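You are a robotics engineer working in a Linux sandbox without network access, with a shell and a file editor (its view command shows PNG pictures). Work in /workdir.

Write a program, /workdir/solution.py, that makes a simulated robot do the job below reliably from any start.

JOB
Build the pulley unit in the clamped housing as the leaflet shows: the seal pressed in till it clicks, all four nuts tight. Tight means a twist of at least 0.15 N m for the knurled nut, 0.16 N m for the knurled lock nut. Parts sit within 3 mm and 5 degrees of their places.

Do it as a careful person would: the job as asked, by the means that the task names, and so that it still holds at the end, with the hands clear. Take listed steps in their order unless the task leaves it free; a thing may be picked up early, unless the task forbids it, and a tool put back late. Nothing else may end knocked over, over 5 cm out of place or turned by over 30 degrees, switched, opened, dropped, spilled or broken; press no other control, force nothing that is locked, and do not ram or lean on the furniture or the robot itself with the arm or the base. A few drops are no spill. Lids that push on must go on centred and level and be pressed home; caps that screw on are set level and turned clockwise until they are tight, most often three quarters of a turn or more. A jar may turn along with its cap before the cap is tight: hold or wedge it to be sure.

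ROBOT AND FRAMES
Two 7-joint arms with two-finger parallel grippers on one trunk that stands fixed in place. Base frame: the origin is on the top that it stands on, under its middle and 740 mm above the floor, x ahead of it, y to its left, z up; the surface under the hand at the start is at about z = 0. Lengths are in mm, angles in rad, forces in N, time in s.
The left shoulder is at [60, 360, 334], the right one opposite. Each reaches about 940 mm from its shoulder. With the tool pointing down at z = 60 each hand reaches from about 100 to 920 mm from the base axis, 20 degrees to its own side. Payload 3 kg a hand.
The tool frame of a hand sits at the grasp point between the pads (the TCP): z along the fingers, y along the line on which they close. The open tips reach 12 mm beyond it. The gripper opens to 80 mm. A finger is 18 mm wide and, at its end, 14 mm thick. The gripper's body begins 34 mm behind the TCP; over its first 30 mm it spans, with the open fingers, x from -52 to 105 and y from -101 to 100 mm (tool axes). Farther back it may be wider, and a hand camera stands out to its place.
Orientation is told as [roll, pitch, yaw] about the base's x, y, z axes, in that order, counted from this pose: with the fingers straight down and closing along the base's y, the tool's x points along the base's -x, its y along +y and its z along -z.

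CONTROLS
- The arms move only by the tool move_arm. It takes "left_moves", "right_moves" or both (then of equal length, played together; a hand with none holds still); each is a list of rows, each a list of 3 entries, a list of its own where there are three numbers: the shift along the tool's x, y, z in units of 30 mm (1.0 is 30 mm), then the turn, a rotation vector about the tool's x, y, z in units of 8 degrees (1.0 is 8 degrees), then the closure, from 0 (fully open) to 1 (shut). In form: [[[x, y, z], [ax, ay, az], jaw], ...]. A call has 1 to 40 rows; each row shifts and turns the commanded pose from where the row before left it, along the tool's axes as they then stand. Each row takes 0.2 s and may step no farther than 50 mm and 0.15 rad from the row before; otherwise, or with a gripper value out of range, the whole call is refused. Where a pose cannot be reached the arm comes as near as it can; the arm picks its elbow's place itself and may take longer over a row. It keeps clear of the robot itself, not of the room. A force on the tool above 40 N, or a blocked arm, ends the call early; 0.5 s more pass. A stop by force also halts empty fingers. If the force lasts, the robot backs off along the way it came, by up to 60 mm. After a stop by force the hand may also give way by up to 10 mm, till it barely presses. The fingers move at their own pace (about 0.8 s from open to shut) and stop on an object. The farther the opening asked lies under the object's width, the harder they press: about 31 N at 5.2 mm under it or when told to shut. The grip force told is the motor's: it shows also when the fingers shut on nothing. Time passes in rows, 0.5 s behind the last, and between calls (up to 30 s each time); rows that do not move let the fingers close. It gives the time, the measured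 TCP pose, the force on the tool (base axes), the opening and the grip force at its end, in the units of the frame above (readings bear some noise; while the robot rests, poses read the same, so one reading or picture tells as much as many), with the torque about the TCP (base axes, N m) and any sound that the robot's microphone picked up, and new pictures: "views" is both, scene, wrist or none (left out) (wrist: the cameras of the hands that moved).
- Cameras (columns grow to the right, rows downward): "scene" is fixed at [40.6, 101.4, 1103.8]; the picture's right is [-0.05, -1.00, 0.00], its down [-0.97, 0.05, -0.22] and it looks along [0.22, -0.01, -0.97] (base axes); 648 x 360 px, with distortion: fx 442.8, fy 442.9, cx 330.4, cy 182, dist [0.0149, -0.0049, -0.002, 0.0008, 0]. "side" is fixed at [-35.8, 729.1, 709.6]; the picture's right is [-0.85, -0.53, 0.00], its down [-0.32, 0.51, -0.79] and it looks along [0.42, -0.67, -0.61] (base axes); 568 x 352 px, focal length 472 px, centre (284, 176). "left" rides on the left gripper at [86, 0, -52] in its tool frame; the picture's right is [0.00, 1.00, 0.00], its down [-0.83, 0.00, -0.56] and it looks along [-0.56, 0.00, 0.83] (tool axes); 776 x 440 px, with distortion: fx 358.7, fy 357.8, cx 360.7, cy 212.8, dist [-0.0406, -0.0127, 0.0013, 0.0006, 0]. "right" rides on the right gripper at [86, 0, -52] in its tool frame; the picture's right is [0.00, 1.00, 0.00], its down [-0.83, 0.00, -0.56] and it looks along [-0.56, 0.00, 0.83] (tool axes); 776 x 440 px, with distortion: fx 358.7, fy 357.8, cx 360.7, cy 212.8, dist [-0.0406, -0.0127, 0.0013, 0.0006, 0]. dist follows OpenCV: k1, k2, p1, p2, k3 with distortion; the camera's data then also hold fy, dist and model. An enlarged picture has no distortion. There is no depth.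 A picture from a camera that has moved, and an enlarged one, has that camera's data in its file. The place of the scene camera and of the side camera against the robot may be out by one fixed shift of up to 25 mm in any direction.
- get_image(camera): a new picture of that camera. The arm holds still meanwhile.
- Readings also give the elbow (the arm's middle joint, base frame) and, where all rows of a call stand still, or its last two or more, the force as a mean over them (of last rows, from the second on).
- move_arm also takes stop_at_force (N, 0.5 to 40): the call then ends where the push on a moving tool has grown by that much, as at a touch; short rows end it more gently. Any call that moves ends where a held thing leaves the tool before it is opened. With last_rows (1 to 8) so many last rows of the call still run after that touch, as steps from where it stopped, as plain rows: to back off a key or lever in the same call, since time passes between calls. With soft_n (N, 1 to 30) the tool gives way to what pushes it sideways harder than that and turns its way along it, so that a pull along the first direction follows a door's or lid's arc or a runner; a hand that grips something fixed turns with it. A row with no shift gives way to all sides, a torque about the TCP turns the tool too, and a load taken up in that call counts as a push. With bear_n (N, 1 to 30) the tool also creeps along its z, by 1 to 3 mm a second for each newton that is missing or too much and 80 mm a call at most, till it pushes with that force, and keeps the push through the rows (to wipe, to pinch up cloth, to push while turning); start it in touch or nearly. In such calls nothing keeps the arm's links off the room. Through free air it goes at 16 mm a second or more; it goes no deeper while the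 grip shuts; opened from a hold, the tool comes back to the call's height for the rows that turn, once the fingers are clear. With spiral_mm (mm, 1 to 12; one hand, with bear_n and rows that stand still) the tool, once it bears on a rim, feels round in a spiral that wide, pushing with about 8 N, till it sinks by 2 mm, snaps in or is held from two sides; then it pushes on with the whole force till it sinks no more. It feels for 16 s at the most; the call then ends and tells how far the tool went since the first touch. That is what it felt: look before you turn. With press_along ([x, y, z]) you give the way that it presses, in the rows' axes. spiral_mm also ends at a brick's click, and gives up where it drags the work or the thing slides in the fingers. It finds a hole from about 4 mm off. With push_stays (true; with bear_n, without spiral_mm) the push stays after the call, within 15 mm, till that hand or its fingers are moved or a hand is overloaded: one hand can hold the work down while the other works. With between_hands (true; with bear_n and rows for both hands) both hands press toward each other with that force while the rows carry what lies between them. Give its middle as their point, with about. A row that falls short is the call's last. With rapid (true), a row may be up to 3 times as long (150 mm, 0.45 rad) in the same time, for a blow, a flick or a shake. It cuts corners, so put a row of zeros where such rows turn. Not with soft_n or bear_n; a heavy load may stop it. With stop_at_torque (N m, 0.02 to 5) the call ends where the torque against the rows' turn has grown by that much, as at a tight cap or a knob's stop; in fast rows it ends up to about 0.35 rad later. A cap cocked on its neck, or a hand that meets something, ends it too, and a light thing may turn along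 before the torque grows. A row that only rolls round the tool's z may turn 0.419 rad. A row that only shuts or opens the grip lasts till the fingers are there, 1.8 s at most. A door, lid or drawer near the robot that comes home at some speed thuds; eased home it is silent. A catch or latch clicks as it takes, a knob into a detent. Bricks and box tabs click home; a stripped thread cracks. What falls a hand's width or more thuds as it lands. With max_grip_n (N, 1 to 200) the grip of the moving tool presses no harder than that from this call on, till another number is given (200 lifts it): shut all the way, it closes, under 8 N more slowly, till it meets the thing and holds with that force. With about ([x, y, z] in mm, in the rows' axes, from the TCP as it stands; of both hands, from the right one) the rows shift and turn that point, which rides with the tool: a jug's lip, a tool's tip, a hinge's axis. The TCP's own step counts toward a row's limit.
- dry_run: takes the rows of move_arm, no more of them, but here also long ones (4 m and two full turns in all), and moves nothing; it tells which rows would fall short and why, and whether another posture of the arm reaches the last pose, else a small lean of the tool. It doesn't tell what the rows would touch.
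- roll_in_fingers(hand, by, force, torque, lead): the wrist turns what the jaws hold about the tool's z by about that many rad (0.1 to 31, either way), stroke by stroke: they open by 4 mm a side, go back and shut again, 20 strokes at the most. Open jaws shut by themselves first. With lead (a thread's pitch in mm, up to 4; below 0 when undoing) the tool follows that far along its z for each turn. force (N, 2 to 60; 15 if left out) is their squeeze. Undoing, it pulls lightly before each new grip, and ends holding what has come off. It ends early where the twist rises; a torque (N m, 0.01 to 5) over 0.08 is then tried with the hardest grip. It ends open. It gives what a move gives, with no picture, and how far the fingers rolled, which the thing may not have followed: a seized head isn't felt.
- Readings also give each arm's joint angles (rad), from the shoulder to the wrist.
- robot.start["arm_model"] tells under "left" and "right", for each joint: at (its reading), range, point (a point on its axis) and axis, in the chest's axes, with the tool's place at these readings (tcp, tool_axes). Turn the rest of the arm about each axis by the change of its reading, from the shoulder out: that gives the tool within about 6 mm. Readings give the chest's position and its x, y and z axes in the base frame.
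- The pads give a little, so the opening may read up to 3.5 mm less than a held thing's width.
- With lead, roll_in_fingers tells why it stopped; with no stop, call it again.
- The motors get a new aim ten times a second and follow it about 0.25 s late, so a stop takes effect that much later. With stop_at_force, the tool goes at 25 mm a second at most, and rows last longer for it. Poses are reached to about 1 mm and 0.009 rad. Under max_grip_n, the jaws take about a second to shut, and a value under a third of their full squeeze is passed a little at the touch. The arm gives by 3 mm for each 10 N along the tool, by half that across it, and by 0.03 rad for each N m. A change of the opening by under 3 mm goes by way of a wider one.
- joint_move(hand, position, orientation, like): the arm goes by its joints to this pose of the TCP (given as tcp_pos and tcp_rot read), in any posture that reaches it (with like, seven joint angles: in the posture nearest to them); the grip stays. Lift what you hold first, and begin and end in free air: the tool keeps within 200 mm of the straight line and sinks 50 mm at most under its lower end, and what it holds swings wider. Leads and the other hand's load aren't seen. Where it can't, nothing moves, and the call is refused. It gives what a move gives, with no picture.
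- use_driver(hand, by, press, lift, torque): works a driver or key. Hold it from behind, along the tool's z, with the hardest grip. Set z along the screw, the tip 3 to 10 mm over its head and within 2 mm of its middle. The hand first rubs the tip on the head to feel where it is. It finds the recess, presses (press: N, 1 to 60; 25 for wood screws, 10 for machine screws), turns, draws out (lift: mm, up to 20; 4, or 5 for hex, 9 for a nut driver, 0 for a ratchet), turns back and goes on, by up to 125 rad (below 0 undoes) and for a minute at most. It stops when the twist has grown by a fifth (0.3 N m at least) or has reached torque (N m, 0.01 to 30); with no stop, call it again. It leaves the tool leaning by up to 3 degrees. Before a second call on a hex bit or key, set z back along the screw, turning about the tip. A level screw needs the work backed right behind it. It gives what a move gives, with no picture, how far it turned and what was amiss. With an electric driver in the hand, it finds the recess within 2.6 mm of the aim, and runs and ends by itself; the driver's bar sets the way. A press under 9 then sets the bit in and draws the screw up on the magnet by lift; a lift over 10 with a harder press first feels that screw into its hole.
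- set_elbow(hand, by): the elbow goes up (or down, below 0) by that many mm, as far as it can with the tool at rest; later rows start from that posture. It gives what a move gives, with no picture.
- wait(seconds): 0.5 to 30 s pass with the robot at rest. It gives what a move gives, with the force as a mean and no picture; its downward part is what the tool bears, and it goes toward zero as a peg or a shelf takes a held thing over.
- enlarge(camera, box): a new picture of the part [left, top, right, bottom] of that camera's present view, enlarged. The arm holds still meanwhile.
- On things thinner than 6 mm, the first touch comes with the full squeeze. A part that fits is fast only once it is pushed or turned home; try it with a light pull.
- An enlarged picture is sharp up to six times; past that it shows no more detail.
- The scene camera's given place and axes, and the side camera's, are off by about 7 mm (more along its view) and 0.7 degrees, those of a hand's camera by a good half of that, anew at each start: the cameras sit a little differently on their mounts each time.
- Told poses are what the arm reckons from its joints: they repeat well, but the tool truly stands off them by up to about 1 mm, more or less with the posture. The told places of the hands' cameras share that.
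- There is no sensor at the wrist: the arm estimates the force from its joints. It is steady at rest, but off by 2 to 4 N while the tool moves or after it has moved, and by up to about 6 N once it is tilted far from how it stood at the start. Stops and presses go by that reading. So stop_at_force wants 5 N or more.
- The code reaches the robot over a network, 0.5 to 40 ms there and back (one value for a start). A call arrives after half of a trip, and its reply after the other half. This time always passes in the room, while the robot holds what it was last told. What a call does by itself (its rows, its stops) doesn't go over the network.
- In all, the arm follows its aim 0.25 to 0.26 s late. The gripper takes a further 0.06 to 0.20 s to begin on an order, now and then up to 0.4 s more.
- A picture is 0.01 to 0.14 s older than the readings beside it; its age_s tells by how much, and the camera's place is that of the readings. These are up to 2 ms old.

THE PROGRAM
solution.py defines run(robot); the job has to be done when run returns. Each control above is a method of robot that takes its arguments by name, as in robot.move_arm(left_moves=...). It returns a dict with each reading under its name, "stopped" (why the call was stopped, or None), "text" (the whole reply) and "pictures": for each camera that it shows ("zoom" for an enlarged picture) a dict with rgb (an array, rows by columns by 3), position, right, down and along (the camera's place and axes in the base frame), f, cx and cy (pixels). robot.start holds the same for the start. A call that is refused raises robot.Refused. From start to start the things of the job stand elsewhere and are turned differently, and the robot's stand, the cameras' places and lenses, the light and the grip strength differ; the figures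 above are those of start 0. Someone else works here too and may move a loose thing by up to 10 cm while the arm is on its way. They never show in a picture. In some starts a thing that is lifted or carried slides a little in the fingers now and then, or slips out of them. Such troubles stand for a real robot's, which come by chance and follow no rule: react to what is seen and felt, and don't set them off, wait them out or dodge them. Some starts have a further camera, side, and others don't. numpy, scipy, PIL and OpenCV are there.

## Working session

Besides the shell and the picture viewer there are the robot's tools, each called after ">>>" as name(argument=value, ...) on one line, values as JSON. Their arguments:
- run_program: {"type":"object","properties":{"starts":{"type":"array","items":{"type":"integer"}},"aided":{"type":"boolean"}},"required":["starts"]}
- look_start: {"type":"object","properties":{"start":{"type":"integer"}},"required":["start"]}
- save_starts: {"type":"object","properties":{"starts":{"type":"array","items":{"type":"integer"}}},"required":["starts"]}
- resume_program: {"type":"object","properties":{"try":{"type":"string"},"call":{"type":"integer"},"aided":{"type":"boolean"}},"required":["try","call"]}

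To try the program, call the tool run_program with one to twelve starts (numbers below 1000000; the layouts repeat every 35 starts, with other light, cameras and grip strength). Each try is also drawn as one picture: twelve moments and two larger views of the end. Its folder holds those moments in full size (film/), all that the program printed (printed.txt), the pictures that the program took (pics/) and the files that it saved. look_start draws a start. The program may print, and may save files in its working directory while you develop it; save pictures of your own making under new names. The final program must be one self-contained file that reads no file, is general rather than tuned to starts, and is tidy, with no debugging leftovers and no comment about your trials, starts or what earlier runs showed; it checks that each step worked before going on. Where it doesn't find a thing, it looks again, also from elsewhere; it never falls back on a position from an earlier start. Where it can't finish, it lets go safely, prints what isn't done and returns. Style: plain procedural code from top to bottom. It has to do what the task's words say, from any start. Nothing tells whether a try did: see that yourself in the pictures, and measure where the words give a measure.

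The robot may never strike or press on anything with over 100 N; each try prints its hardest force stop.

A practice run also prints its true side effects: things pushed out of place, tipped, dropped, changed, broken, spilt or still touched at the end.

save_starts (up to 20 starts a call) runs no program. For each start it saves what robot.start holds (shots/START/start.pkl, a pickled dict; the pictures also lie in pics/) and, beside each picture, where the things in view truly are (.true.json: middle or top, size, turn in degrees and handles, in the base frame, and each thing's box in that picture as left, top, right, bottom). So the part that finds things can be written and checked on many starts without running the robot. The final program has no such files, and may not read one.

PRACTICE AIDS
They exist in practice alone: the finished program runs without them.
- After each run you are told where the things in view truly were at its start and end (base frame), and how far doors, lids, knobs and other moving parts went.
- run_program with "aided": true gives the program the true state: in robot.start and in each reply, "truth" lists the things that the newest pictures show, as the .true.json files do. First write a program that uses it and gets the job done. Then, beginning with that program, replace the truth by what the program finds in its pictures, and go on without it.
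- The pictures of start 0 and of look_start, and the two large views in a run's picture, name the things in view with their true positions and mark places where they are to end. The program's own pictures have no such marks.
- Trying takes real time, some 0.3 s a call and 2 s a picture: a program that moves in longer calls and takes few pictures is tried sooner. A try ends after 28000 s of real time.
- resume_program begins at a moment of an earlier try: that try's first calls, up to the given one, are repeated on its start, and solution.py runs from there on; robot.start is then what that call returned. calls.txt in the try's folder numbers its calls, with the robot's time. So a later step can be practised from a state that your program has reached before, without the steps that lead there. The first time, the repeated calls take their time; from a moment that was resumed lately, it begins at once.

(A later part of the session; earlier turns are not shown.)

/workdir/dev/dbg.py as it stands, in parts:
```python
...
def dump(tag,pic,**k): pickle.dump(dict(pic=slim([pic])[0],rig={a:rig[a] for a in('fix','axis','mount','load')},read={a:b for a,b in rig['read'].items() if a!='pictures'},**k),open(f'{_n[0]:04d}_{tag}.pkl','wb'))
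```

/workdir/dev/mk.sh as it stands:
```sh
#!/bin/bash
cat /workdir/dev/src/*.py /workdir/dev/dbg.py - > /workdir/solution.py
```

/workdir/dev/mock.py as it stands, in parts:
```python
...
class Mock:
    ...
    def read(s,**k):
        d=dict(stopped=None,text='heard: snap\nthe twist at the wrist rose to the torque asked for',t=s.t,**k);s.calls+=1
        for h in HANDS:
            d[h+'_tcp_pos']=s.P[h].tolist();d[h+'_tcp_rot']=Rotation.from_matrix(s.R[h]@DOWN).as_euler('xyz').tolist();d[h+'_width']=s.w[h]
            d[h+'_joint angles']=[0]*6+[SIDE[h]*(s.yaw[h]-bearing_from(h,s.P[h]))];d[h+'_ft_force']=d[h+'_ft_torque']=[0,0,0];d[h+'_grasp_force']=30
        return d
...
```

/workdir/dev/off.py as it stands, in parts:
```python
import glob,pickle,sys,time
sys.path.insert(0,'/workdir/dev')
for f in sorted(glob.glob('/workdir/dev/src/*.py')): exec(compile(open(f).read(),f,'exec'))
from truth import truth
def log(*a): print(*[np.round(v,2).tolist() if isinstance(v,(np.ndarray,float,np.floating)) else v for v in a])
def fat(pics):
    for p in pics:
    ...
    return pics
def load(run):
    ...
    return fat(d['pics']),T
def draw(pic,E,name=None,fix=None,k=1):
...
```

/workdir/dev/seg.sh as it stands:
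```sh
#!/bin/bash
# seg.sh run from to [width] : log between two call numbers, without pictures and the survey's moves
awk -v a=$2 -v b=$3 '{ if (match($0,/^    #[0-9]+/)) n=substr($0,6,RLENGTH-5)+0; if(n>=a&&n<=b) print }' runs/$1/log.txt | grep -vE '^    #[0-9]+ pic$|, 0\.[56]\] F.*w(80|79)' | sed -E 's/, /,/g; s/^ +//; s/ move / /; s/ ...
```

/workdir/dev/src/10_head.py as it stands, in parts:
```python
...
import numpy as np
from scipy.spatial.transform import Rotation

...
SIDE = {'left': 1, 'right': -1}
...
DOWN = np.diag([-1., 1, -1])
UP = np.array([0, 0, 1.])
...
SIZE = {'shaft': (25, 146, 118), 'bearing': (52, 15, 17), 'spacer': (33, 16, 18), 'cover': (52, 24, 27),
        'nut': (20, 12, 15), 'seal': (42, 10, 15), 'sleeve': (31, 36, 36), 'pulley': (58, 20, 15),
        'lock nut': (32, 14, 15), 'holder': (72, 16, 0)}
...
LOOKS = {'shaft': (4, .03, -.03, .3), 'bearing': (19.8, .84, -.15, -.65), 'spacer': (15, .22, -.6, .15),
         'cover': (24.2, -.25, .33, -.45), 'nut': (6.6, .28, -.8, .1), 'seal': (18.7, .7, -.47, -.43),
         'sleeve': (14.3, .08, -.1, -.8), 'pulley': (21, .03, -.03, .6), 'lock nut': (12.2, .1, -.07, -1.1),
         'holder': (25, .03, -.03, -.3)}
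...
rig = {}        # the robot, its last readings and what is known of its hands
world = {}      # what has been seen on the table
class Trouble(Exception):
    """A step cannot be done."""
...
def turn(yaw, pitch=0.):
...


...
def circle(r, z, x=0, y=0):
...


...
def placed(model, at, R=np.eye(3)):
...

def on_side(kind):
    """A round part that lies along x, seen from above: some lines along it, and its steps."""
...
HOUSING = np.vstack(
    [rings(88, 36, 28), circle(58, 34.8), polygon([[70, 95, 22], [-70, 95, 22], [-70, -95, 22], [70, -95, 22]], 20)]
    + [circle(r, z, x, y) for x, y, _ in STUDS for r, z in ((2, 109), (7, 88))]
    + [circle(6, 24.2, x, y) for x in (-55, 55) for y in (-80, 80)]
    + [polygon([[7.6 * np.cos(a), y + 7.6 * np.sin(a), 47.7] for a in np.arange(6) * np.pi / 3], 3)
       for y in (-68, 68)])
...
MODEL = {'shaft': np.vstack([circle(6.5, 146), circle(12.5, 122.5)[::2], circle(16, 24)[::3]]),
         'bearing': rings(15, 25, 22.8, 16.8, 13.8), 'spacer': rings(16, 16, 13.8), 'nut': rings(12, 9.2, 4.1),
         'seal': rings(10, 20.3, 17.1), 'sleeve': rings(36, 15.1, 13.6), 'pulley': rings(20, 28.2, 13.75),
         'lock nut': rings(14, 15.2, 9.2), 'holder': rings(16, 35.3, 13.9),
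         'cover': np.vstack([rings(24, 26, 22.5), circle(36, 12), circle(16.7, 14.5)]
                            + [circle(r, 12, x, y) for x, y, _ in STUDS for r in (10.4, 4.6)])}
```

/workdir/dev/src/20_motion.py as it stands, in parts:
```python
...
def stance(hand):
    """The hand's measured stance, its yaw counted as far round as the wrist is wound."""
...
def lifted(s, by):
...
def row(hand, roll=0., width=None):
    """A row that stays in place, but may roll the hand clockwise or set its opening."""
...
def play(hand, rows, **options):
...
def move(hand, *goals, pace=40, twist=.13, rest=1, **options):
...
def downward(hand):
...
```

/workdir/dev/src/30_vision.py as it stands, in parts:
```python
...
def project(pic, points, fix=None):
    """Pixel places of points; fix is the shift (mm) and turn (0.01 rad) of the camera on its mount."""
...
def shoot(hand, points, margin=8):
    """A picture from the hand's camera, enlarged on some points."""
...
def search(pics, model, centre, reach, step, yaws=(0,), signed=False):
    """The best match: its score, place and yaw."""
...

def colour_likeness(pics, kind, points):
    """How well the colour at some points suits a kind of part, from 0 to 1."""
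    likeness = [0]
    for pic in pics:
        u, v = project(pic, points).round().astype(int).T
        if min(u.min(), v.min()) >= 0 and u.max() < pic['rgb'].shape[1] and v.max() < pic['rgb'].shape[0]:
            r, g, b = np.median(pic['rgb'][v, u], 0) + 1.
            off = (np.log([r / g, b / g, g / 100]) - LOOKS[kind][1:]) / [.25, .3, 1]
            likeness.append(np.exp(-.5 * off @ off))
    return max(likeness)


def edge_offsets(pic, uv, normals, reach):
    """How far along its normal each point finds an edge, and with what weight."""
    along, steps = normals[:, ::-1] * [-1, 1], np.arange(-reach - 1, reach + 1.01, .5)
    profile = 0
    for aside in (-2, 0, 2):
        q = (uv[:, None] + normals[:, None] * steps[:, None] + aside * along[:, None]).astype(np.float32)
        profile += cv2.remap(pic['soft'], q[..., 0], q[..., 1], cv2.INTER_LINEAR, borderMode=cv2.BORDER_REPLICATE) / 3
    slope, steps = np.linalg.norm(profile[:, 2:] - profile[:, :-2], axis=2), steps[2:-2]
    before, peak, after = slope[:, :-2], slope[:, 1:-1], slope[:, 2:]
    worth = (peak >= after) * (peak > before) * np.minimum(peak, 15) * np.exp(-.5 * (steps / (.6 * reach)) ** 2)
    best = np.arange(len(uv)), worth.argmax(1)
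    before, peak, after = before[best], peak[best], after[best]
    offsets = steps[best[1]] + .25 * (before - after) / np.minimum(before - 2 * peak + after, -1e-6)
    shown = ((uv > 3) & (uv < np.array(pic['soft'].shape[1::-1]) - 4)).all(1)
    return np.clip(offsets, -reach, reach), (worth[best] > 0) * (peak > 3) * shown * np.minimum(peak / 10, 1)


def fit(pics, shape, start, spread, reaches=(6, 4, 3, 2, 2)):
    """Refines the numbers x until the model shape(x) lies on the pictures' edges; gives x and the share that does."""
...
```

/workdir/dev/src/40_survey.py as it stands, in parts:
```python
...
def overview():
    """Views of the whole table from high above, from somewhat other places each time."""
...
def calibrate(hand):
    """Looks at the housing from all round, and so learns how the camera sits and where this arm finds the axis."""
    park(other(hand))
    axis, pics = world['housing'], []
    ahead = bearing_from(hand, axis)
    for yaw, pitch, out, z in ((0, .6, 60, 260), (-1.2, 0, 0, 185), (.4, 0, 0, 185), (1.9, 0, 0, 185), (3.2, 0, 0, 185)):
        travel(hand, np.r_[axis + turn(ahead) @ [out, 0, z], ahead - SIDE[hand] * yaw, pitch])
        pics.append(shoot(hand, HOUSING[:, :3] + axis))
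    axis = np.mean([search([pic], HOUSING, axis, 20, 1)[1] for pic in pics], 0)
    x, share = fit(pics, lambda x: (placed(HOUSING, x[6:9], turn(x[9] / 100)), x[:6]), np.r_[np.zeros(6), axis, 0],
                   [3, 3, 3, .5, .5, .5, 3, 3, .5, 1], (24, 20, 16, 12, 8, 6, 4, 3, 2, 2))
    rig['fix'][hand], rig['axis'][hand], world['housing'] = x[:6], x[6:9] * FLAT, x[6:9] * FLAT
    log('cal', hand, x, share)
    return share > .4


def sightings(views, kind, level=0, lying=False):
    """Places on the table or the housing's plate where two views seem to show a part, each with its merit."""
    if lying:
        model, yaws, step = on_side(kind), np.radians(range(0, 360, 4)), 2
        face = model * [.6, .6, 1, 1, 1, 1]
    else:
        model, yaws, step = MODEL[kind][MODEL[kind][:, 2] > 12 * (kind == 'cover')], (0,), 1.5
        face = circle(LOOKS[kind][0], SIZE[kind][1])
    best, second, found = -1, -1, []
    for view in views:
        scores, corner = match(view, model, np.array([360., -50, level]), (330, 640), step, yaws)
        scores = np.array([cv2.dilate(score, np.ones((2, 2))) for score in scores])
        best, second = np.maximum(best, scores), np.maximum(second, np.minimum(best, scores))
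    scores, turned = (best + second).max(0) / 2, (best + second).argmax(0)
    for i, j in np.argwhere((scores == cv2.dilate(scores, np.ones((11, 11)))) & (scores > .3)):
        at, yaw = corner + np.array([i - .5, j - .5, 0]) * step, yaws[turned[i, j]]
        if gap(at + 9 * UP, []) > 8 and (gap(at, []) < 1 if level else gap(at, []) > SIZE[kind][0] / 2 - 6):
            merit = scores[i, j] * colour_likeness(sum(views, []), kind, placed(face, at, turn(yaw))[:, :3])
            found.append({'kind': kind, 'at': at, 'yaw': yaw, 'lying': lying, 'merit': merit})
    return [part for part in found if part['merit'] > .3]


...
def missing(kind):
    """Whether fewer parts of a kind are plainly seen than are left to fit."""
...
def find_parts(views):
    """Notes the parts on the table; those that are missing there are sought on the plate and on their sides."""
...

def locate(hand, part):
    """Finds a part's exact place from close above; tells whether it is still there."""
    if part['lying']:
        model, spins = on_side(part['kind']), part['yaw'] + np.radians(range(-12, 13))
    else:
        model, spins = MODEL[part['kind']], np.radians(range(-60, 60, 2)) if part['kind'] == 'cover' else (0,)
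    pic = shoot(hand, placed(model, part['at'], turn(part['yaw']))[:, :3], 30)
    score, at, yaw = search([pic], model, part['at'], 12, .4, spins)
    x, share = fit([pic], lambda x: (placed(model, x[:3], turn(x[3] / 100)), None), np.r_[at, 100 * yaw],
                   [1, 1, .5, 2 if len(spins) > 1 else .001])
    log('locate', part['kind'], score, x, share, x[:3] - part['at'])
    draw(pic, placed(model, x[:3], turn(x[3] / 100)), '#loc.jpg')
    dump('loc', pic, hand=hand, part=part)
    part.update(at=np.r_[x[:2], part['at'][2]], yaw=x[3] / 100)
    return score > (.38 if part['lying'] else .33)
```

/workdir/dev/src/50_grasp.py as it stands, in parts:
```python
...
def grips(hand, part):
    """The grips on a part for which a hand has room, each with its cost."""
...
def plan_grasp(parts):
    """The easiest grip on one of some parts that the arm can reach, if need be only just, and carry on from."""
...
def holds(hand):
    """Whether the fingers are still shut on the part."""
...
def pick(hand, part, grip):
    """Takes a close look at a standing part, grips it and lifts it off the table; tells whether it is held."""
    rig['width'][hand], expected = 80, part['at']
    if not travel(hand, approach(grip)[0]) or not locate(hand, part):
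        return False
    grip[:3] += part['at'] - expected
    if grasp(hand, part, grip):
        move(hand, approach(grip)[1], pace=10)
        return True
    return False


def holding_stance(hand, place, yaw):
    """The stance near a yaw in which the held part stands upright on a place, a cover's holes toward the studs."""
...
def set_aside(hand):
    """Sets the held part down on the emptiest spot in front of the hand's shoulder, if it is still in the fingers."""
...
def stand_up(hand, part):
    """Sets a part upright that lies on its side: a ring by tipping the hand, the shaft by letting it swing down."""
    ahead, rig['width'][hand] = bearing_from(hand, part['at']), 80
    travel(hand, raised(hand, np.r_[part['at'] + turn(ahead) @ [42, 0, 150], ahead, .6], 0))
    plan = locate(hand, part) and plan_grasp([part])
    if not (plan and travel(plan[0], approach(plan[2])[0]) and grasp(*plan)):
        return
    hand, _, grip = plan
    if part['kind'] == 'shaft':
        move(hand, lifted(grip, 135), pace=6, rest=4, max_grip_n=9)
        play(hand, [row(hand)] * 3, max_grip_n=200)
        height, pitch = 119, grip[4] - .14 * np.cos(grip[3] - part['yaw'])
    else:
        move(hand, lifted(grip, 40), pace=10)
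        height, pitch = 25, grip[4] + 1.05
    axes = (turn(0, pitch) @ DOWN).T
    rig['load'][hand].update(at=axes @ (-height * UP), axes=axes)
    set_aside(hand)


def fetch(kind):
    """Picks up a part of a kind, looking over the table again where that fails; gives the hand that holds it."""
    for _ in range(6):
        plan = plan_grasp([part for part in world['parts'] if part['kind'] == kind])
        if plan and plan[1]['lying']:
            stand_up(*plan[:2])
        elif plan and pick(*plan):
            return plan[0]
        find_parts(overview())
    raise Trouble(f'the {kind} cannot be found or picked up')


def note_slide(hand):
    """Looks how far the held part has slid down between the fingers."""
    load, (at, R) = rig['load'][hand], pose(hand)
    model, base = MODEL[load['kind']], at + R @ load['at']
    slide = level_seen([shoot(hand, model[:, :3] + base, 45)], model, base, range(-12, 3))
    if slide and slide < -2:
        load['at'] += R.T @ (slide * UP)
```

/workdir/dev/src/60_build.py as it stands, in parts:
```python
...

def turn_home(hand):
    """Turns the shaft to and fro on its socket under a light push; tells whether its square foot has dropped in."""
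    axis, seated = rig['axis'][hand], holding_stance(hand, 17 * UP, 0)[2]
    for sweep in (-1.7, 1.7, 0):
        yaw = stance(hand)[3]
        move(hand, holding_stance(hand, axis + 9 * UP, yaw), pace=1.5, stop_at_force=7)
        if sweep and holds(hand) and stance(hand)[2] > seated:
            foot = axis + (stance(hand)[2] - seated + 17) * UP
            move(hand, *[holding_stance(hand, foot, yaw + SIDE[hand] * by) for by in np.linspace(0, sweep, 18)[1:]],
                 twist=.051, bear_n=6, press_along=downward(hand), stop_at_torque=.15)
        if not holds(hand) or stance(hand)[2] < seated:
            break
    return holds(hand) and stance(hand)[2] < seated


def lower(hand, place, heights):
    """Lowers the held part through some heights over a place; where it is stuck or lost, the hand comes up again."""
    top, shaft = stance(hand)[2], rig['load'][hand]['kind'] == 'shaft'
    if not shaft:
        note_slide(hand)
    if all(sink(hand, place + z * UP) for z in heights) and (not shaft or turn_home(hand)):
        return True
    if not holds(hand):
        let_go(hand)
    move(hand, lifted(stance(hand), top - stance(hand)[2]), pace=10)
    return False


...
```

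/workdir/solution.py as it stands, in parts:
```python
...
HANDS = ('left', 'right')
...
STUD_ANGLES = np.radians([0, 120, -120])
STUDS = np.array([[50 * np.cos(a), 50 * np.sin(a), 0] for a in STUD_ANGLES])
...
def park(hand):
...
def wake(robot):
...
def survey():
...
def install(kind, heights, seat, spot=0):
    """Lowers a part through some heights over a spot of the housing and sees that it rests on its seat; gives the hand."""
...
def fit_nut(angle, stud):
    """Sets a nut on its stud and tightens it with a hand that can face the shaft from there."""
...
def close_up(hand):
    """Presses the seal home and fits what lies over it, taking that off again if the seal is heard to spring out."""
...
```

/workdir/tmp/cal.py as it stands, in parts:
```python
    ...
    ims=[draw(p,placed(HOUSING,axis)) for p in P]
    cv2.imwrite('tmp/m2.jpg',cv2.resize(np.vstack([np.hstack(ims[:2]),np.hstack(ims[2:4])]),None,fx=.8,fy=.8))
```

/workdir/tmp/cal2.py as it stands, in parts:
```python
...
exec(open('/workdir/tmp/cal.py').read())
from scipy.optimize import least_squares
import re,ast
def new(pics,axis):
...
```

```bash
cd /workdir; cat > dev/ed.py <<'E'
def sub(f,a,b):
    p='/workdir/dev/src/'+f; s=open(p).read(); assert s.count(a)==1,(f,a,s.count(a)); open(p,'w').write(s.replace(a,b))
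def between(f,a,b,new):
    p='/workdir/dev/src/'+f; s=open(p).read(); i=s.index(a); j=s.index(b,i) if b else len(s); open(p,'w').write(s[:i]+new+s[j:])
E
python - <<'E'
exec(open('/workdir/dev/ed.py').read())
sub('10_head.py',"from scipy.spatial","from scipy.optimize import least_squares\nfrom scipy.spatial")
between('40_survey.py',"    axis = np.mean([search([pic], HOUSING","    rig['fix'][hand], rig['axis']",'''    seen = [project(pic, search([pic], HOUSING, axis, 30, 1)[1] + 60 * UP) for pic in pics]
    rough = least_squares(lambda x: np.ravel([project(pic, [*x[2:], 60], np.r_[x[:2], 0, 0, 0, 0]) - uv
                                              for pic, uv in zip(pics, seen)]), np.r_[0, 0, axis[:2]], loss='soft_l1').x
    x, share = fit(pics, lambda x: (placed(HOUSING, x[6:9], turn(x[9] / 100)), x[:6]),
                   np.r_[rough[:2], 0, 0, 0, 0, rough[2:], 0, 0], [3, 3, 4, .5, .5, .5, 3, 3, .5, 1],
                   (24, 20, 16, 12, 8, 6, 4, 3, 2, 2))
''')
between('30_vision.py','def colour_likeness(','def edge_offsets(','''def colour_likeness(pics, part):
    """How well the colour at a part's place suits its kind, from 0 to 1."""
    kind, likeness = part['kind'], [0]
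    face = on_side(kind) * [.6, .6, 1, 1, 1, 1] if part['lying'] else circle(LOOKS[kind][0], SIZE[kind][1])
    for pic in pics:
        u, v = project(pic, placed(face, part['at'], turn(part['yaw']))[:, :3]).round().astype(int).T
        if min(u.min(), v.min()) >= 0 and u.max() < pic['rgb'].shape[1] and v.max() < pic['rgb'].shape[0]:
            r, g, b = np.median(pic['rgb'][v, u], 0) + 1.
            off = (np.log([r / g, b / g, g / 100]) - LOOKS[kind][1:]) / [.25, .3, 1]
            likeness.append(np.exp(-.5 * off @ off))
    return max(likeness)


''')
sub('40_survey.py',"        face = model * [.6, .6, 1, 1, 1, 1]\n","")
sub('40_survey.py',"        face = circle(LOOKS[kind][0], SIZE[kind][1])\n","")
between('40_survey.py',"            merit = scores[i, j] * colour","    return [part for part in found if",'''            part = {'kind': kind, 'at': at, 'yaw': yaw, 'lying': lying}
            found.append({**part, 'merit': scores[i, j] * sorted(colour_likeness(view, part) for view in views)[-2]})
''')
between('40_survey.py','def locate(',None,'''def locate(hand, part):
    """Finds from close above a part's exact place and whether it lies on its side; tells whether it is still there."""
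    kind, models = part['kind'], (MODEL[part['kind']], on_side(part['kind']))
    pic = shoot(hand, placed(models[part['lying']], part['at'], turn(part['yaw']))[:, :3], 30)
    step, spins = (.4, np.radians(range(-60, 60, 2))) if kind == 'cover' else (.2, (0,))
    looks = [(*search([pic], models[0], part['at'], 12, step, spins), False)]
    if looks[0][0] < .55 and kind != 'cover':
        looks.append((*search([pic], models[1], part['at'], 12, .4, np.radians(range(0, 360, 3))), True))
    score, at, yaw, lying = max(looks, key=lambda look: look[0])
    x, share = fit([pic], lambda x: (placed(models[lying], x[:3], turn(x[3] / 100)), None), np.r_[at, 100 * yaw],
                   [1, 1, .5, 2 if lying or kind == 'cover' else .001])
    log('locate', kind, score, x, share, x[:3] - part['at'], 'LYING' * lying)
    draw(pic, placed(models[lying], x[:3], turn(x[3] / 100)), '#loc.jpg')
    dump('loc', pic, hand=hand, part=part)
    part.update(at=np.r_[x[:2], at[2]], yaw=x[3] / 100, lying=lying)
    return score > .31 and colour_likeness([pic], part) > .2
''')
E
cat > tmp/l5.py <<'E'
exec(open('/workdir/dev/off.py').read())
keep=lambda v:0;log=lambda *a:0
for f in sys.argv[1:]:
    d=pickle.load(open(f,'rb'));rig.update(fix=d['fix'],axis=d['axis'],mount=d['mount']);world.clear();world.update(d['world']);old=world['parts']
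    pics=fat(d['pics']);views=[pics[i:i+4] for i in range(0,len(pics),4)]
    t0=time.time();find_parts(views);out=[]
    for p in world['parts']:
        o=[q for q in old if q['kind']==p['kind'] and np.linalg.norm(q['at']-p['at'])<3]
        if not o: out.append(f"NEW {p['kind']} {p['at'].round()} {p['merit']:.2f} {p['lying']}")
        elif p['merit']<(.72,.5)[p['kind']=='shaft'] and p['kind']!='holder': out.append(f"{p['kind']} {o[0]['merit']:.2f}>{p['merit']:.2f}")
    out+=[f"GONE {q['kind']} {q['at'].round()} {q['merit']:.2f}" for q in old if not any(q['kind']==p['kind'] and np.linalg.norm(q['at']-p['at'])<3 for p in world['parts'])]
    print(f[9:],round(time.time()-t0),[k for k in SIZE if missing(k)],*out,sep='; ',flush=True)
E
F=($(ls runs/028*/survey*.pkl runs/027*/survey.pkl)); n=${#F[@]}; echo $n; (python tmp/l5.py ${F[@]:0:n/2} > tmp/c1.txt 2>&1 & python tmp/l5.py ${F[@]:n/2} > tmp/c2.txt 2>&1; wait); cat tmp/c1.txt tmp/c2.txt | tr -s ' '
```

```text
39
start107/survey.pkl; 10; []; cover 0.74>0.70
start109/survey.pkl; 9; []
start110/survey.pkl; 9; []
start116/survey.pkl; 10; []; shaft 0.50>0.49
start117/survey.pkl; 17; []
start118/survey.pkl; 8; []
start123/survey.pkl; 8; []
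start124/survey.pkl; 7; []
start127/survey.pkl; 7; []
start132/survey.pkl; 8; []
start138/survey.pkl; 8; []
start139/survey.pkl; 8; []
start140/survey.pkl; 8; []
start140/survey2.pkl; 7; []
start141/survey.pkl; 7; []
start141/survey2.pkl; 4; []
start143/survey.pkl; 5; []
start143/survey2.pkl; 4; []
start146/survey.pkl; 5; []
start146/survey2.pkl; 4; []
start147/survey.pkl; 9; []
start148/survey.pkl; 9; []
start149/survey.pkl; 9; []
start149/survey2.pkl; 7; []
start149/survey3.pkl; 4; []; nut 0.70>0.69
start149/survey4.pkl; 9; ['nut']; NEW nut [ 284. -229. 0.] 0.60 False; GONE nut [259. -57. 35.] 0.74
start149/survey5.pkl; 4; []; nut 0.68>0.65
start149/survey6.pkl; 8; ['nut']; nut 0.64>0.63
start149/survey7.pkl; 3; []; nut 0.66>0.65
start149/survey8.pkl; 8; ['nut']; NEW nut [ 281. -229. 0.] 0.63 False; GONE nut [ 373. -150. 25.] 0.66
start149/survey9.pkl; 7; ['nut']; nut 0.62>0.62
start150/survey.pkl; 8; []
start150/survey2.pkl; 6; []; bearing 0.77>0.71
start155/survey.pkl; 8; []
start158/survey.pkl; 8; []
start158/survey2.pkl; 4; []
start158/survey3.pkl; 4; []
start173/survey.pkl; 6; []
start173/survey2.pkl; 4; []
```

```bash
cd /workdir; python - <<'E'
exec(open('/workdir/dev/ed.py').read())
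sub('40_survey.py','''    part.update(at=np.r_[x[:2], at[2]], yaw=x[3] / 100, lying=lying)
    return score > .31 and colour_likeness([pic], part) > .2
''','''    seen = {'kind': kind, 'at': np.r_[x[:2], at[2]], 'yaw': x[3] / 100, 'lying': lying}
    if score < .31 or colour_likeness([pic], seen) < .2:
        return False
    part.update(seen)
    return True
''')
sub('50_grasp.py',"or not locate(hand, part):\n","or not locate(hand, part) or part['lying']:\n")
between('50_grasp.py',"    hand, _, grip = plan\n    if part['kind'] == 'shaft':",'def note_slide(','''    hand, _, grip = plan
    if part['lying'] and part['kind'] == 'shaft':
        move(hand, lifted(grip, 135), pace=6, rest=4, max_grip_n=9)
        play(hand, [row(hand)] * 3, max_grip_n=200)
        height, pitch = 119, grip[4] - .14 * np.cos(grip[3] - part['yaw'])
    else:
        move(hand, lifted(grip, 40), pace=10)
        height, pitch = grip[2] - part['at'][2] + 7, grip[4] + 1.05 * part['lying']
    axes = (turn(0, pitch) @ DOWN).T
    rig['load'][hand].update(at=axes @ (-height * UP), axes=axes)
    set_aside(hand)


def fetch(kind):
    """Picks up a part of a kind, looking over the table again where that fails; gives the hand that holds it."""
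    for _ in range(8):
        plan = plan_grasp([part for part in world['parts'] if part['kind'] == kind])
        if plan and not plan[1]['lying'] and pick(*plan):
            return plan[0]
        if plan and plan[1]['lying']:
            stand_up(*plan[:2])
        find_parts(overview())
    raise Trouble(f'the {kind} cannot be found or picked up')


''')
between('60_build.py','def turn_home(','def lower(','''def turn_home(hand):
    """Turns the shaft to and fro on its socket under a light push; tells whether its square foot drops in."""
    axis, first, base = rig['axis'][hand], stance(hand)[3], holding_stance(hand, 0, 0)[2]
    for yaw in first - SIDE[hand] * np.array([1.7, 0, 1.7, 0]):
        move(hand, holding_stance(hand, axis + 9 * UP, stance(hand)[3]), pace=1.5, stop_at_force=7)
        if holds(hand) and stance(hand)[2] > base + 17:
            foot = axis + (stance(hand)[2] - base) * UP
            move(hand, *[holding_stance(hand, foot, step) for step in np.linspace(stance(hand)[3], yaw, 18)[1:]],
                 twist=.055, bear_n=6, press_along=downward(hand), stop_at_torque=.35)
        if not holds(hand) or stance(hand)[2] < base + 17:
            return holds(hand)
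    return False


''')
E
grep -nE "^ *#(29[0-9]) " runs/028_start149/log.txt | cut -c1-120; awk '$1>=296 && $1<=330' runs/028_start149/calls.txt | tr '\n' ';'; cat tmp/exp.py | head -40
```

```text
368:    #290 768 move l [269.2, -226.0, 14.9, -1.23, 0.0] F[-0.4, 0.7, -1.2] T-0.04 w18.9/22.2
369:    #291 769 move l [269.4, -226.2, 37.1, -1.22, 0.0] F[-0.3, 0.1, -2.4] T-0.21 w18.9/22.4
371:    #292 771 move l [286.8, -134.1, 173.2, -1.4, -0.0] F[-3.6, 1.8, -2.2] T-0.07 w0.0/16.0 stopped in row 7 (left ha
373:    #293 772 move l [285.8, -134.6, 173.7, -1.4, -0.0] F[-1.1, -0.1, -2.9] T-0.09 w27.9/0.0
374:    #294 777 move l [527.5, 381.4, 400.2, 0.0, 0.5] F[-0.7, 2.0, -0.4] T0.03 w80.1/0.1
375:    #295 781 move r [530.1, -380.5, 399.6, -0.0, 0.5] F[-1.5, 2.0, 0.1] T-0.06 w80.1/0.1
376:    #296 783 move l [544.1, 169.3, 399.9, -0.0, 0.6] F[-3.3, 0.7, -0.3] T0.13 w80.1/0.0
377:    #297 pic
378:    #298 pic
379:    #299 pic
296 723.2 s move_arm;297 724.1 s move_arm;298 738.9 s roll_in_fingers;299 740.4 s move_arm;300 742.8 s move_arm;301 742.8 s enlarge;302 747.5 s move_arm;303 747.5 s enlarge;304 755.4 s move_arm;305 755.5 s dry_run;306 761.2 s move_arm;307 761.2 s enlarge;308 764.8 s move_arm;309 766.5 s move_arm;310 767.8 s move_arm;311 769.1 s move_arm;312 769.2 s dry_run;313 771.0 s move_arm;314 772.4 s move_arm;315 777.1 s move_arm;316 780.6 s move_arm;317 782.7 s move_arm;318 782.7 s enlarge;319 782.8 s enlarge;320 782.8 s enlarge;321 782.8 s enlarge;322 784.8 s move_arm;323 784.8 s enlarge;324 784.8 s enlarge;325 784.8 s enlarge;326 784.9 s enlarge;327 787.2 s move_arm;328 787.2 s enlarge;329 787.2 s enlarge;330 787.3 s enlarge;
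def tru(name,near=None,cams=('right','left','scene')):
    for cam in cams:
        T=[t for t in _act('get_image',camera=cam)['truth'] if t['name']==name] if True else []
        if T: return min(T,key=lambda t:np.linalg.norm(np.array(t['centre'])-near)) if near is not None else T[0]
def snap(name): pickle.dump(dict(pics=slim(sum(overview(),[])),fix=rig['fix'],axis=rig['axis'],world=world,mount=rig['mount'],truth=_act('get_image',camera='scene')['truth']),open(name,'wb'))
def nuts(robot):
    wake(robot);d=pickle.load(open('/workdir/runs/024_start90/survey.pkl','rb')) if 0 else None
    h='right';s0=stance(h);s0[4]=0;rig['width'][h]=27;c=np.r_[s0[:2],101]
    def yaw():
        t=tru('knurled nut',c,('right',));return t and t['yaw']
    def stroke(sweep,n,**k):
        move(h,np.r_[s0[:3],s0[3]-(1.5 if sweep<0 else 0),0],twist=.14)
        play(h,[row(h,width=0),row(h)]);y0=stance(h)[3]
        r=play(h,[row(h,sweep/n)]*n,**k);T=r[h+'_ft_torque'][2];F=r[h+'_ft_force'];a=y0-stance(h)[3];g=r[h+'_grasp_force']
        set_jaws(h,27);log('EXP',sweep,n,k,'STOP' if r['stopped'] else '-','turned',a,'T',T,'F',F,'g',g,'yaw',yaw())
    log('EXP start yaw',yaw())
    for tq in(.06,.1,.15):
        for n in (15,5):
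            move(h,s0,twist=.14);r=play(h,[row(h,1.5/n)]*n,stop_at_torque=tq);log('EXP free',tq,n,bool(r['stopped']),s0[3]-stance(h)[3],r[h+'_ft_torque'][2])
    for i in range(3): stroke(1.5,4)
    stroke(-1.5,6)
    for tq in(.08,.08,.12,.12,.16,.16,.2,.2,.25,.25,.3,.4): stroke(1.2,24,stop_at_torque=tq)
    for i in range(4): stroke(1.5,4)
    for tq in(.17,.17,.17,.2,.2,.2): stroke(1.5,10,stop_at_torque=tq)
    for tq in(.17,.17,.19,.19):
        move(h,s0,twist=.14);act('roll_in_fingers',hand=h,by=1,force=60,torque=tq,lead=1);rig['width'][h]=27;log('EXP roll',tq,yaw())
def run(robot):
    if robot.start['t']>1: return nuts(robot)
    wake(robot);survey()
    for hand in HANDS: park(hand)
    for P in([77,222],[183,-409],[182,293]):
        for hand in HANDS:
            P=np.r_[P[:2],0.];ahead=bearing_from(hand,P);near=(P[1]>0)==(hand=='left')
            for pitch in((.6,.75,.87) if near else(-.3,0,.4,.8)):
                out=''
                for yaw in np.arange(-3.5,3.51,.5):
                    if not YAW_RANGE[hand][0]<=yaw<=YAW_RANGE[hand][1]: out+=' ';continue
                    if near and abs(yaw)>1.6: out+=' ';continue
                    g=np.r_[P+17*UP,ahead+yaw,pitch];look,above,low=approach(g)
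```

```bash
cd /workdir; python - <<'E'
exec(open('/workdir/dev/ed.py').read())
sub('50_grasp.py',"grip[2] - part['at'][2] + 7, grip[4] + 1.05 * part['lying']","grip[2] - part['at'][2] + 7, .82 if part['lying'] else grip[4]")
E
cat > dev/state.py <<'E'
# state.py survey.pkl : code that restores the calibration and the fixtures
import pickle,sys,numpy as np
d=pickle.load(open(sys.argv[1],'rb'));w=d['world'];A=lambda a:f'np.array({np.round(a,3).tolist()})'
print('def restore(robot):\n    wake(robot)')
for h in('left','right'): print(f"    rig['fix']['{h}']={A(d['fix'][h])};rig['axis']['{h}']={A(d['axis'][h])}")
print(f"    world.update(housing={A(w['housing'])},leaflet=[{A(w['leaflet'][0])},{float(w['leaflet'][1])}],left={w['left']},surveys=2)")
E
(python dev/state.py runs/028_start149/survey3.pkl; cat <<'E'
_press=press_seal;_np=[0]
def press_seal(hand):
    _np[0]+=1
    try: _press(hand)
    except Trouble:
        log('press: no snap');world['latched']=_np[0]>1
def experiment(hand):
    if _np[0]==1: world['latched']=False;log('EXP pop')
def run(robot):
    restore(robot);find_parts(overview())
    fit_nut(STUD_ANGLES[2],STUDS[2])
    part=[p for p in world['parts'] if p['kind']=='sleeve'][0]
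    hand,_,s=min((o[1:] for o in grips('right',part) if o[3][4]<-.29),key=lambda o:abs(o[2][3]))
    park('left');log('EXP lay',pick(hand,part,s))
    axes=(turn(0,.8)@DOWN).T;rig['load'][hand].update(at=axes@(-25*UP),axes=axes);set_aside(hand);find_parts(overview())
    close_up(install('seal', (175, 163, 111.5), 102))
    for hand in HANDS: park(hand)
E
) | dev/mk.sh; tail -22 solution.py | head -6; python -m py_compile solution.py
```

```text
def restore(robot):
    wake(robot)
    rig['fix']['left']=np.array([-1.824, 0.51, -2.289, 0.357, 0.943, -0.023]);rig['axis']['left']=np.array([314.1, -75.444, -0.0])
    rig['fix']['right']=np.array([1.301, 0.033, -1.323, 0.333, 0.066, 0.08]);rig['axis']['right']=np.array([314.244, -75.587, -0.0])
    world.update(housing=np.array([314.172, -75.515, 0.0]),leaflet=[np.array([534.0, -144.0, 0.0]),0.017453292519943295],left={'shaft': 0, 'bearing': 0, 'spacer': 0, 'cover': 0, 'nut': 1, 'seal': 1, 'sleeve': 1, 'pulley': 1, 'lock nut': 1, 'holder': 1},surveys=2)
_press=press_seal;_np=[0]
```

>>> resume_program(try="028_start149", call=314)

```text
start 149: the program crashed; ended at 1609 s after 320 calls; force stops 0; side effects: none; picture: runs/029_start149/film.png
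truly, at the start (base frame, mm): shaft middle [472.0, 312.0, 73.0], turned -150.0 degrees; ball bearing middle [143.0, -30.0, 8.0], turned -151.0 degrees; ball bearing middle [286.0, 200.0, 8.0], turned 102.0 degrees; brass spacer middle [331.0, 50.0, 8.0], turned -101.0 degrees; blue cover middle [310.0, -455.0, 12.0], turned 163.0 degrees; black sleeve middle [458.0, -433.0, 18.0], turned 168.0 degrees; belt pulley middle [278.0, 373.0, 10.0], turned -69.0 degrees; knurled nut middle [272.0, -228.0, 6.0], turned -60.0 degrees; knurled nut middle [466.0, -7.0, 6.0], turned 12.0 degrees; knurled nut middle [341.0, -227.0, 6.0], turned -88.0 degrees; shaft seal middle [410.0, -195.0, 5.0], turned 8.0 degrees; knurled lock nut middle [426.0, -348.0, 7.0], turned -134.0 degrees; leaflet middle [632.0, -145.0, 133.0], turned -89.0 degrees; shaft holder middle [420.0, 99.0, 8.0], turned -90.0 degrees
truly, at the end (base frame, mm): shaft middle [315.0, -76.0, 85.0], turned 89.0 degrees; ball bearing middle [315.0, -76.0, 44.0], turned -173.0 degrees; ball bearing middle [315.0, -76.0, 75.0], turned 91.0 degrees; brass spacer middle [315.0, -76.0, 59.0], turned -83.0 degrees; blue cover middle [328.0, -76.0, 95.0], turned -89.0 degrees; black sleeve middle [458.0, -433.0, 18.0], turned 168.0 degrees; belt pulley middle [278.0, 373.0, 10.0], turned -69.0 degrees; knurled nut middle [289.0, -119.0, 101.0], turned -33.0 degrees; knurled nut middle [290.0, -33.0, 101.0], turned 180.0 degrees; knurled nut middle [365.0, -76.0, 101.0], turned -137.0 degrees; shaft seal middle [410.0, -195.0, 5.0], turned 8.0 degrees; knurled lock nut middle [426.0, -348.0, 7.0], turned -134.0 degrees; shaft holder middle [420.0, 99.0, 8.0], turned -90.0 degrees; leaflet middle [632.0, -145.0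, 133.0], turned -89.0 degrees
Traceback (most recent call last):
  File "solution.py", line 1010, in run
    fit_nut(STUD_ANGLES[2],STUDS[2])
    ~~~~~~~^^^^^^^^^^^^^^^^^^^^^^^^^
  File "solution.py", line 907, in fit_nut
    tighten(hand, 'nut', stud, wrist_yaws(hand, place, [angle], .8)[0], 95)
    ~~~~~~~^^^^^^^^^^^^^^^^^^^^^^^^^^^^^^^^^^^^^^^^^^^^^^^^^^^^^^^^^^^^^^^^
  File "solution.py", line 899, in tighten
    raise Trouble(f'the {kind} is not screwed down tight')
<run_path>.Trouble: the nut is not screwed down tight
```

```bash
cd /workdir; dev/seg.sh 029_start149 40 215 190 | grep -v "^part" | head -90; tail -12 runs/029_start149/log.txt | cut -c1-200
```

```text
#45 809 l [470.2,379.8,329.4,-1.56,-0] F[-0.3,2,1.8] T-0.25 w80.1/0
grasp nut right [281.25,-230.75,16.21,0.53,0.15] -0.75 [17.51] 4 0
#46 813 r [289.4,-225.5,106.5,0.53,0.15] F[0.4,3.1,1.1] T0.07 w80.1/0
locate nut 0.82 [283.11,-232.59,0.01,273.26] 0.55 [1.86,-1.84,0.01] LYING
locate nut 0.91 [282.54,-228.32,-0.01,276.55] 0.59 [-0.57,4.27,-0.01] LYING
grasp nut right [282.54,-228.32,16.71,2.77,-0.22] 50.28 [-0.63] 4 0
#50 821 r [296.8,-233.9,105.4,2.76,-0.22] F[-0.5,2.4,1.9] T0.23 w80.1/0
#51 825 r [282.6,-228.3,38.4,2.77,-0.23] F[0.1,1.7,1.8] T0.35 w44/0
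#52 827 r [282.8,-228.2,16.5,2.77,-0.22] F[0.4,1.3,1] T0.31 w44/0
#53 828 r [282.7,-228.2,16.4,2.77,-0.22] F[0.4,1.3,1.1] T0.31 w18/22.3
#54 830 r [282.3,-227.8,57.2,2.76,-0.22] F[0.8,1.1,-0.8] T0.07 w18/22.2
set aside [380,-280,23.71,0.24,0.82]
#55 832 r [327.2,-246.3,70.2,1.73,0.2] F[1.8,0.6,-0.5] T0.21 w0/16.7 STOP11: the held thing left the tool
#56 839 r [379.9,-279.5,15,0.26,0.82] F[-1.9,2.7,2.2] T0.32 w0/16.5 STOP29: force
#57 840 r [379.9,-279.5,15,0.26,0.82] F[-1.7,2.6,2] T0.19 w27.9/0.1
#58 842 r [428.1,-267.6,92.4,0.25,0.82] F[-1.1,1.2,0.6] T0.04 w27.9/0
#101 876 l [469.8,379.8,330.5,-1.56,-0] F[-1.6,1.4,0.2] T0.12 w80.1/0
grasp nut right [270.75,-284.75,17.12,0.34,0.3] 4 [32.15] 4 0
#102 880 r [289.5,-277.5,104.4,0.34,0.3] F[0.3,1.6,0.3] T0.18 w80.1/0.1
locate nut 0.91 [270.68,-285.24,-0.04,151.59] 0.59 [-0.07,-0.49,-0.04] LYING
locate nut 0.94 [274.11,-285.73,-0,146.95] 0.32 [3.43,-0.48,-0] LYING
#106 886 r [471,-518.6,330.7,1.57,0] F[0.1,1.3,-1] T0.19 w80.1/0.1
grasp nut left [274.11,-285.73,16.21,-1.67,-0.15] 16.67 [6.76] 4 0
#107 892 l [273.1,-274.6,105.3,-1.67,-0.15] F[-1.9,0.9,-3.2] T0 w80.1/0.1
#108 895 l [274.7,-286.4,37.9,-1.68,-0.15] F[-1.7,2,-2.3] T0.16 w44/0.1
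#109 897 l [274.5,-285.5,16,-1.67,-0.15] F[-2.6,1.4,-0.7] T0.14 w44/0
#110 898 l [274.5,-285.5,16,-1.67,-0.15] F[-1.7,2.1,-0.7] T0.14 w18/22
#111 900 l [274.2,-285.9,56.3,-1.67,-0.15] F[-1.5,1.6,-2.4] T-0.08 w18/21.9
set aside [460,300,23.21,-0.15,0.82]
#112 906 l [461,299.8,53.1,-0.15,0.82] F[-3.5,0.7,-1.6] T0 w18/22.2
#113 909 l [459.5,300,15,-0.14,0.82] F[-2.1,-0.2,-0.5] T0.17 w18/21.7
#114 910 l [459.7,300.1,15.1,-0.14,0.82] F[-1.7,3.4,-0.9] T0.32 w27.9/0
#115 912 l [509.4,292.4,91.1,-0.15,0.82] F[-3.6,0.5,-0.6] T-0.11 w27.9/0.1
#158 948 r [469.6,-519.2,329.3,1.57,-0] F[0.9,0.4,0.1] T0.23 w80.1/0
grasp nut left [458.25,300.25,15,-0.15,0] -7.89 [48] 4 0
#159 952 l [459.2,299.7,105.3,-0.15,0] F[-2,2.4,-1.6] T-0.03 w80.1/0.1
locate nut 0.8 [458.46,300.76,0.01,-0] 0.92 [0.21,0.51,0.01] 
#161 955 l [457.9,301.7,36.1,-0.14,0] F[-0.2,2.5,0.1] T-0.08 w33/0
#162 957 l [458.4,301.3,15.2,-0.14,0] F[-2.1,2.2,-1.3] T0.05 w33/0.1
#163 958 l [458.4,301.3,15.2,-0.15,0] F[-2.9,1.9,-0.8] T0.09 w18/21.7
#164 959 l [457.8,299.9,36.8,-0.14,0] F[-2.2,-0.5,-2.3] T-0.14 w18/21.6
carry [289.08,-118.61,116.7,-1.42,0] [13.49]
#165 964 l [288.1,-117.6,191.6,-1.43,-0] F[-1.9,0.5,-1.1] T0.04 w18/22.1
level 0 0.9
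#167 965 l [289.5,-117.8,190.3,-1.43,-0] F[-3.4,0.5,0.7] T0.1 w18/21.8
#168 968 l [289.7,-119.4,130.8,-1.43,0.01] F[-2.2,0.7,-1.1] T0.02 w18/21.9
#169 970 l [289,-118.5,117.1,-1.43,0.01] F[-1.6,1.3,1.4] T-0.11 w18/22.5
#170 971 l [289,-118.4,117.1,-1.43,-0] F[-1.3,0.8,0] T-0.12 w28.2/0
#171 973 l [288.9,-118.3,195.5,-1.43,-0] F[-0.8,2,0.9] T-0.24 w28.2/0
#172 975 l [313.4,-136.7,198.9,-0.62,0.01] F[-2.8,3.3,-0.5] T-0.11 w79.4/0
#174 980 l [261.5,-130.6,200.8,-2.73,0] F[-1.9,0.9,-1.4] T0.01 w79.4/0.1
height nut 101.5
level 94.5 0.85
#176 984 l [289.1,-119.3,195.4,-1.36,0.01] F[-2.1,0.4,-1.7] T-0.1 w26.6/0.2
#177 987 l [289.5,-118.7,135,-1.37,0] F[-1.9,0.8,0.3] T0.03 w26.6/0
#178 989 l [288.9,-118.7,115.3,-1.37,0] F[-2.4,0.8,-1.4] T0.02 w26.6/0.1
#179 999 l [289.3,-118.8,114.7,-1.36,0] F[-2.8,2.6,0.3] T-0.09 w27.1/0
#180 1010 l [288.4,-118.9,114.8,-1.37,-0] F[-2.3,2.4,-0.9] T0.06 w27.1/0.1
#181 1021 l [289.6,-118.3,114.4,-1.37,-0] F[-1.2,-0.9,-0.5] T-0.01 w27.1/0
#182 1032 l [288.9,-119.3,113.2,-1.37,0] F[-1.7,4.1,-0.2] T0 w27.3/0
#183 1043 l [289.1,-118.8,113,-1.37,0] F[-1.4,1.6,-1.4] T-0.04 w27.1/0
#184 1054 l [289.2,-118.6,112.8,-1.37,0] F[-2.1,0,0.1] T-0.1 w27.1/0.2
#185 1065 l [288.9,-118.9,112.8,-1.38,0] F[0,1.5,-1.7] T0.02 w27.1/0.1
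#186 1076 l [289.6,-118.7,111.8,-1.36,-0] F[-1.2,0.6,-0.5] T-0.05 w27.3/0.2
#187 1087 l [289.2,-118.4,111.8,-1.37,0] F[-1.7,-0.1,-0.4] T0.02 w27.3/0
#188 1088 l [289.2,-118.4,111.8,-1.37,0] F[-1.8,0.7,1.4] T0.01 w18.5/21.9
#189 1089 l [289.2,-118.4,111.7,-1.37,0] F[-1.1,0.7,1.3] T0.02 w27.5/0.1
#190 1090 l [289.1,-118.4,111.7,-1.37,0] F[-1.7,0.5,-0.4] T0.06 w27.5/0
#191 1096 roll l [289.2,-119.1,111.1,-2.37,0] F[-0.9,1.8,0.1] T-0.04 w30.1/0 fingers rolled: 0.995 strokes: 1
#192 1099 l [289,-118.6,111.4,-1.37,0] F[-2.4,0.2,-0.8] T-0.04 w27.1/0.1
#193 1105 roll l [289.8,-119,111.3,-2.37,0] F[-1.3,2.2,1.7] T-0.08 w31/0 fingers rolled: 0.995 strokes: 1
#194 1107 l [288.9,-118.9,111.4,-1.36,0] F[-1.3,1.8,-1.6] T0 w27.1/0.1
#195 1113 roll l [289,-119.4,111.2,-2.37,0] F[-3.8,2.2,-0.4] T-0.07 w31.2/0 fingers rolled: 0.995 strokes: 1
#196 1116 l [289.4,-118.6,111.2,-1.37,-0] F[-1.2,1.3,1.1] T0.07 w27.3/0
#197 1122 roll l [289.6,-118.7,111.2,-2.37,-0] F[-1.8,0.9,-2.9] T-0.09 w30.1/0.1 fingers rolled: 0.995 strokes: 1
#198 1124 l [288.4,-118.4,111.3,-1.37,-0] F[-2.3,-0.6,-1] T0.04 w27.1/0
#199 1130 roll l [290.6,-118.5,111,-2.37,-0] F[-3.9,3.4,0.7] T0.02 w30.1/0 fingers rolled: 0.995 strokes: 1
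#200 1132 l [289.8,-119.1,111.6,-1.37,0] F[-0.6,1.9,-2.9] T-0.15 w27.1/0.1
#201 1139 roll l [289.7,-118.8,111.5,-2.37,0] F[-3.3,1,-0.2] T-0.05 w29.7/0.1 fingers rolled: 0.995 strokes: 1
#202 1141 l [289.2,-118.3,111.7,-1.36,0] F[-0.5,1.8,0.9] T-0.05 w26.6/0
#203 1147 roll l [290.1,-118.4,111.5,-2.37,-0] F[-2.4,4.6,-1] T-0.1 w31.2/0 fingers rolled: 0.995 strokes: 1
#204 1150 l [289.2,-118.6,111.3,-1.37,0] F[-1.1,2.9,-2.4] T-0.13 w27.3/0.1
#205 1156 roll l [289.5,-119,111.3,-2.37,0] F[-1.3,3.1,0.8] T0 w29.7/0 fingers rolled: 0.995 strokes: 1
#206 1158 l [289,-118.7,111.4,-1.36,-0] F[-1.2,3.8,-0.2] T-0.14 w26.8/0
#207 1164 roll l [289.6,-118.8,111.5,-2.37,0] F[-2,1.4,-0.8] T-0.18 w29/0.1 fingers rolled: 0.995 strokes: 1
#208 1166 l [289.2,-118.6,111.7,-1.37,0] F[-1.9,0.4,-2.1] T-0.03 w27.1/0.1
#209 1172 roll l [289.5,-118.7,111.5,-2.37,0] F[-1.5,2.3,-1.5] T-0.02 w31/0.1 fingers rolled: 0.995 strokes: 1
#210 1175 l [289.1,-118.2,111.1,-1.36,-0] F[-0.7,0.3,-1.9] T0.1 w27.1/0
#211 1181 roll l [289,-118.5,111.1,-2.37,-0] F[-3.1,-0.5,-1] T-0.02 w31.2/0.1 fingers rolled: 0.995 strokes: 1
#212 1183 l [289.2,-118.8,111.2,-1.36,0] F[-2.6,3.2,-0.2] T0.05 w27.3/0
    #305 1583 roll l [289.1, -119.3, 110.8, -2.37, 0.0] F[-2.1, 1.1, -0.7] T-0.08 w29.7/0.1 fingers rolled: 0.995 strokes: 1
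    #306 1585 move l [289.7, -117.7, 112.5, -1.37, -0.0] F[-2.8, 1.8, -2.1] T0.04 w26.6/0.0
    #307 1592 roll l [290.1, -117.9, 112.3, -2.37, -0.01] F[-2.1, -0.5, -0.2] T-0.04 w28.8/0.1 fingers rolled: 0.995 strokes: 1
    #308 1594 move l [288.8, -118.7, 111.7, -1.37, -0.01] F[-1.7, 1.3, -1.5] T0.06 w26.8/0.1
    #309 1600 roll l [289.9, -118.7, 111.7, -2.36, 0.0] F[-2.8, 0.2, -1.1] T-0.03 w29.7/0.1 fingers rolled: 0.995 strokes: 1
    #310 1602 move l [289.5, -119.1, 194.2, -2.36, 0.0] F[0.9, -0.3, -1.2] T0.03 w26.8/0.0
    #311 1604 move l [261.8, -130.8, 200.2, -2.73, -0.01] F[-0.9, 1.1, -0.8] T-0.04 w80.1/0.0
    #312 pic
    #313 1608 move l [312.9, -136.0, 200.4, -0.63, 0.0] F[-0.4, 0.3, -0.1] T0.07 w80.1/0.1
    #314 pic
height nut 95
level 95 0.86
```

```bash
cd /workdir; cat > tmp/v.py <<'E'
exec(open('/workdir/dev/off.py').read())
ims=[]
for f in sys.argv[1:]:
    d=pickle.load(open(f,'rb'));rig.update(d['rig']);pic=fat([d['pic']])[0]
    P=d['part']['at']+8*UP if 'part' in d else rig['axis'][d['hand']]+d['spot']+103*UP
    u,v=project(pic,P);r=np.linalg.norm(project(pic,P+pic['axes'][:,0]*17)-[u,v])
    im=cv2.resize(cv2.getRectSubPix(pic['rgb'][:,:,::-1].copy(),(int(2*r),int(2*r)),(float(u),float(v))),(320,320),interpolation=cv2.INTER_CUBIC)
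    im=np.uint8(np.clip(im*1.5,0,255));cv2.putText(im,f[5:],(2,14),0,.45,(0,255,255));ims.append(im)
ims+=[0*ims[0]]*(-len(ims)%4);cv2.imwrite('tmp/m2.jpg',np.vstack([np.hstack(ims[i:i+4]) for i in range(0,len(ims),4)]))
E
ls runs/029_start149/*_{loc,seat}.pkl | tr '\n' ' '; python tmp/v.py runs/028_start149/0287_loc.pkl runs/029_start149/0{047,103,160}_loc.pkl runs/029_start149/017[35]_seat.pkl $(ls runs/028_start149/*_seat.pkl | tail -4 | head -2); wc -l runs/029_start149/calls.txt; grep -n "enlarge" runs/029_start149/calls.txt | tail -5
```

```text
runs/029_start149/0047_loc.pkl runs/029_start149/0049_loc.pkl runs/029_start149/0103_loc.pkl runs/029_start149/0105_loc.pkl runs/029_start149/0160_loc.pkl runs/029_start149/0173_seat.pkl runs/029_start149/0175_seat.pkl runs/029_start149/0312_seat.pkl runs/029_start149/0314_seat.pkl 634 runs/029_start149/calls.txt
486:486 964.4 s enlarge
493:493 975.4 s enlarge
495:495 980.2 s enlarge
632:632 1603.8 s enlarge
634:634 1608.6 s enlarge
```

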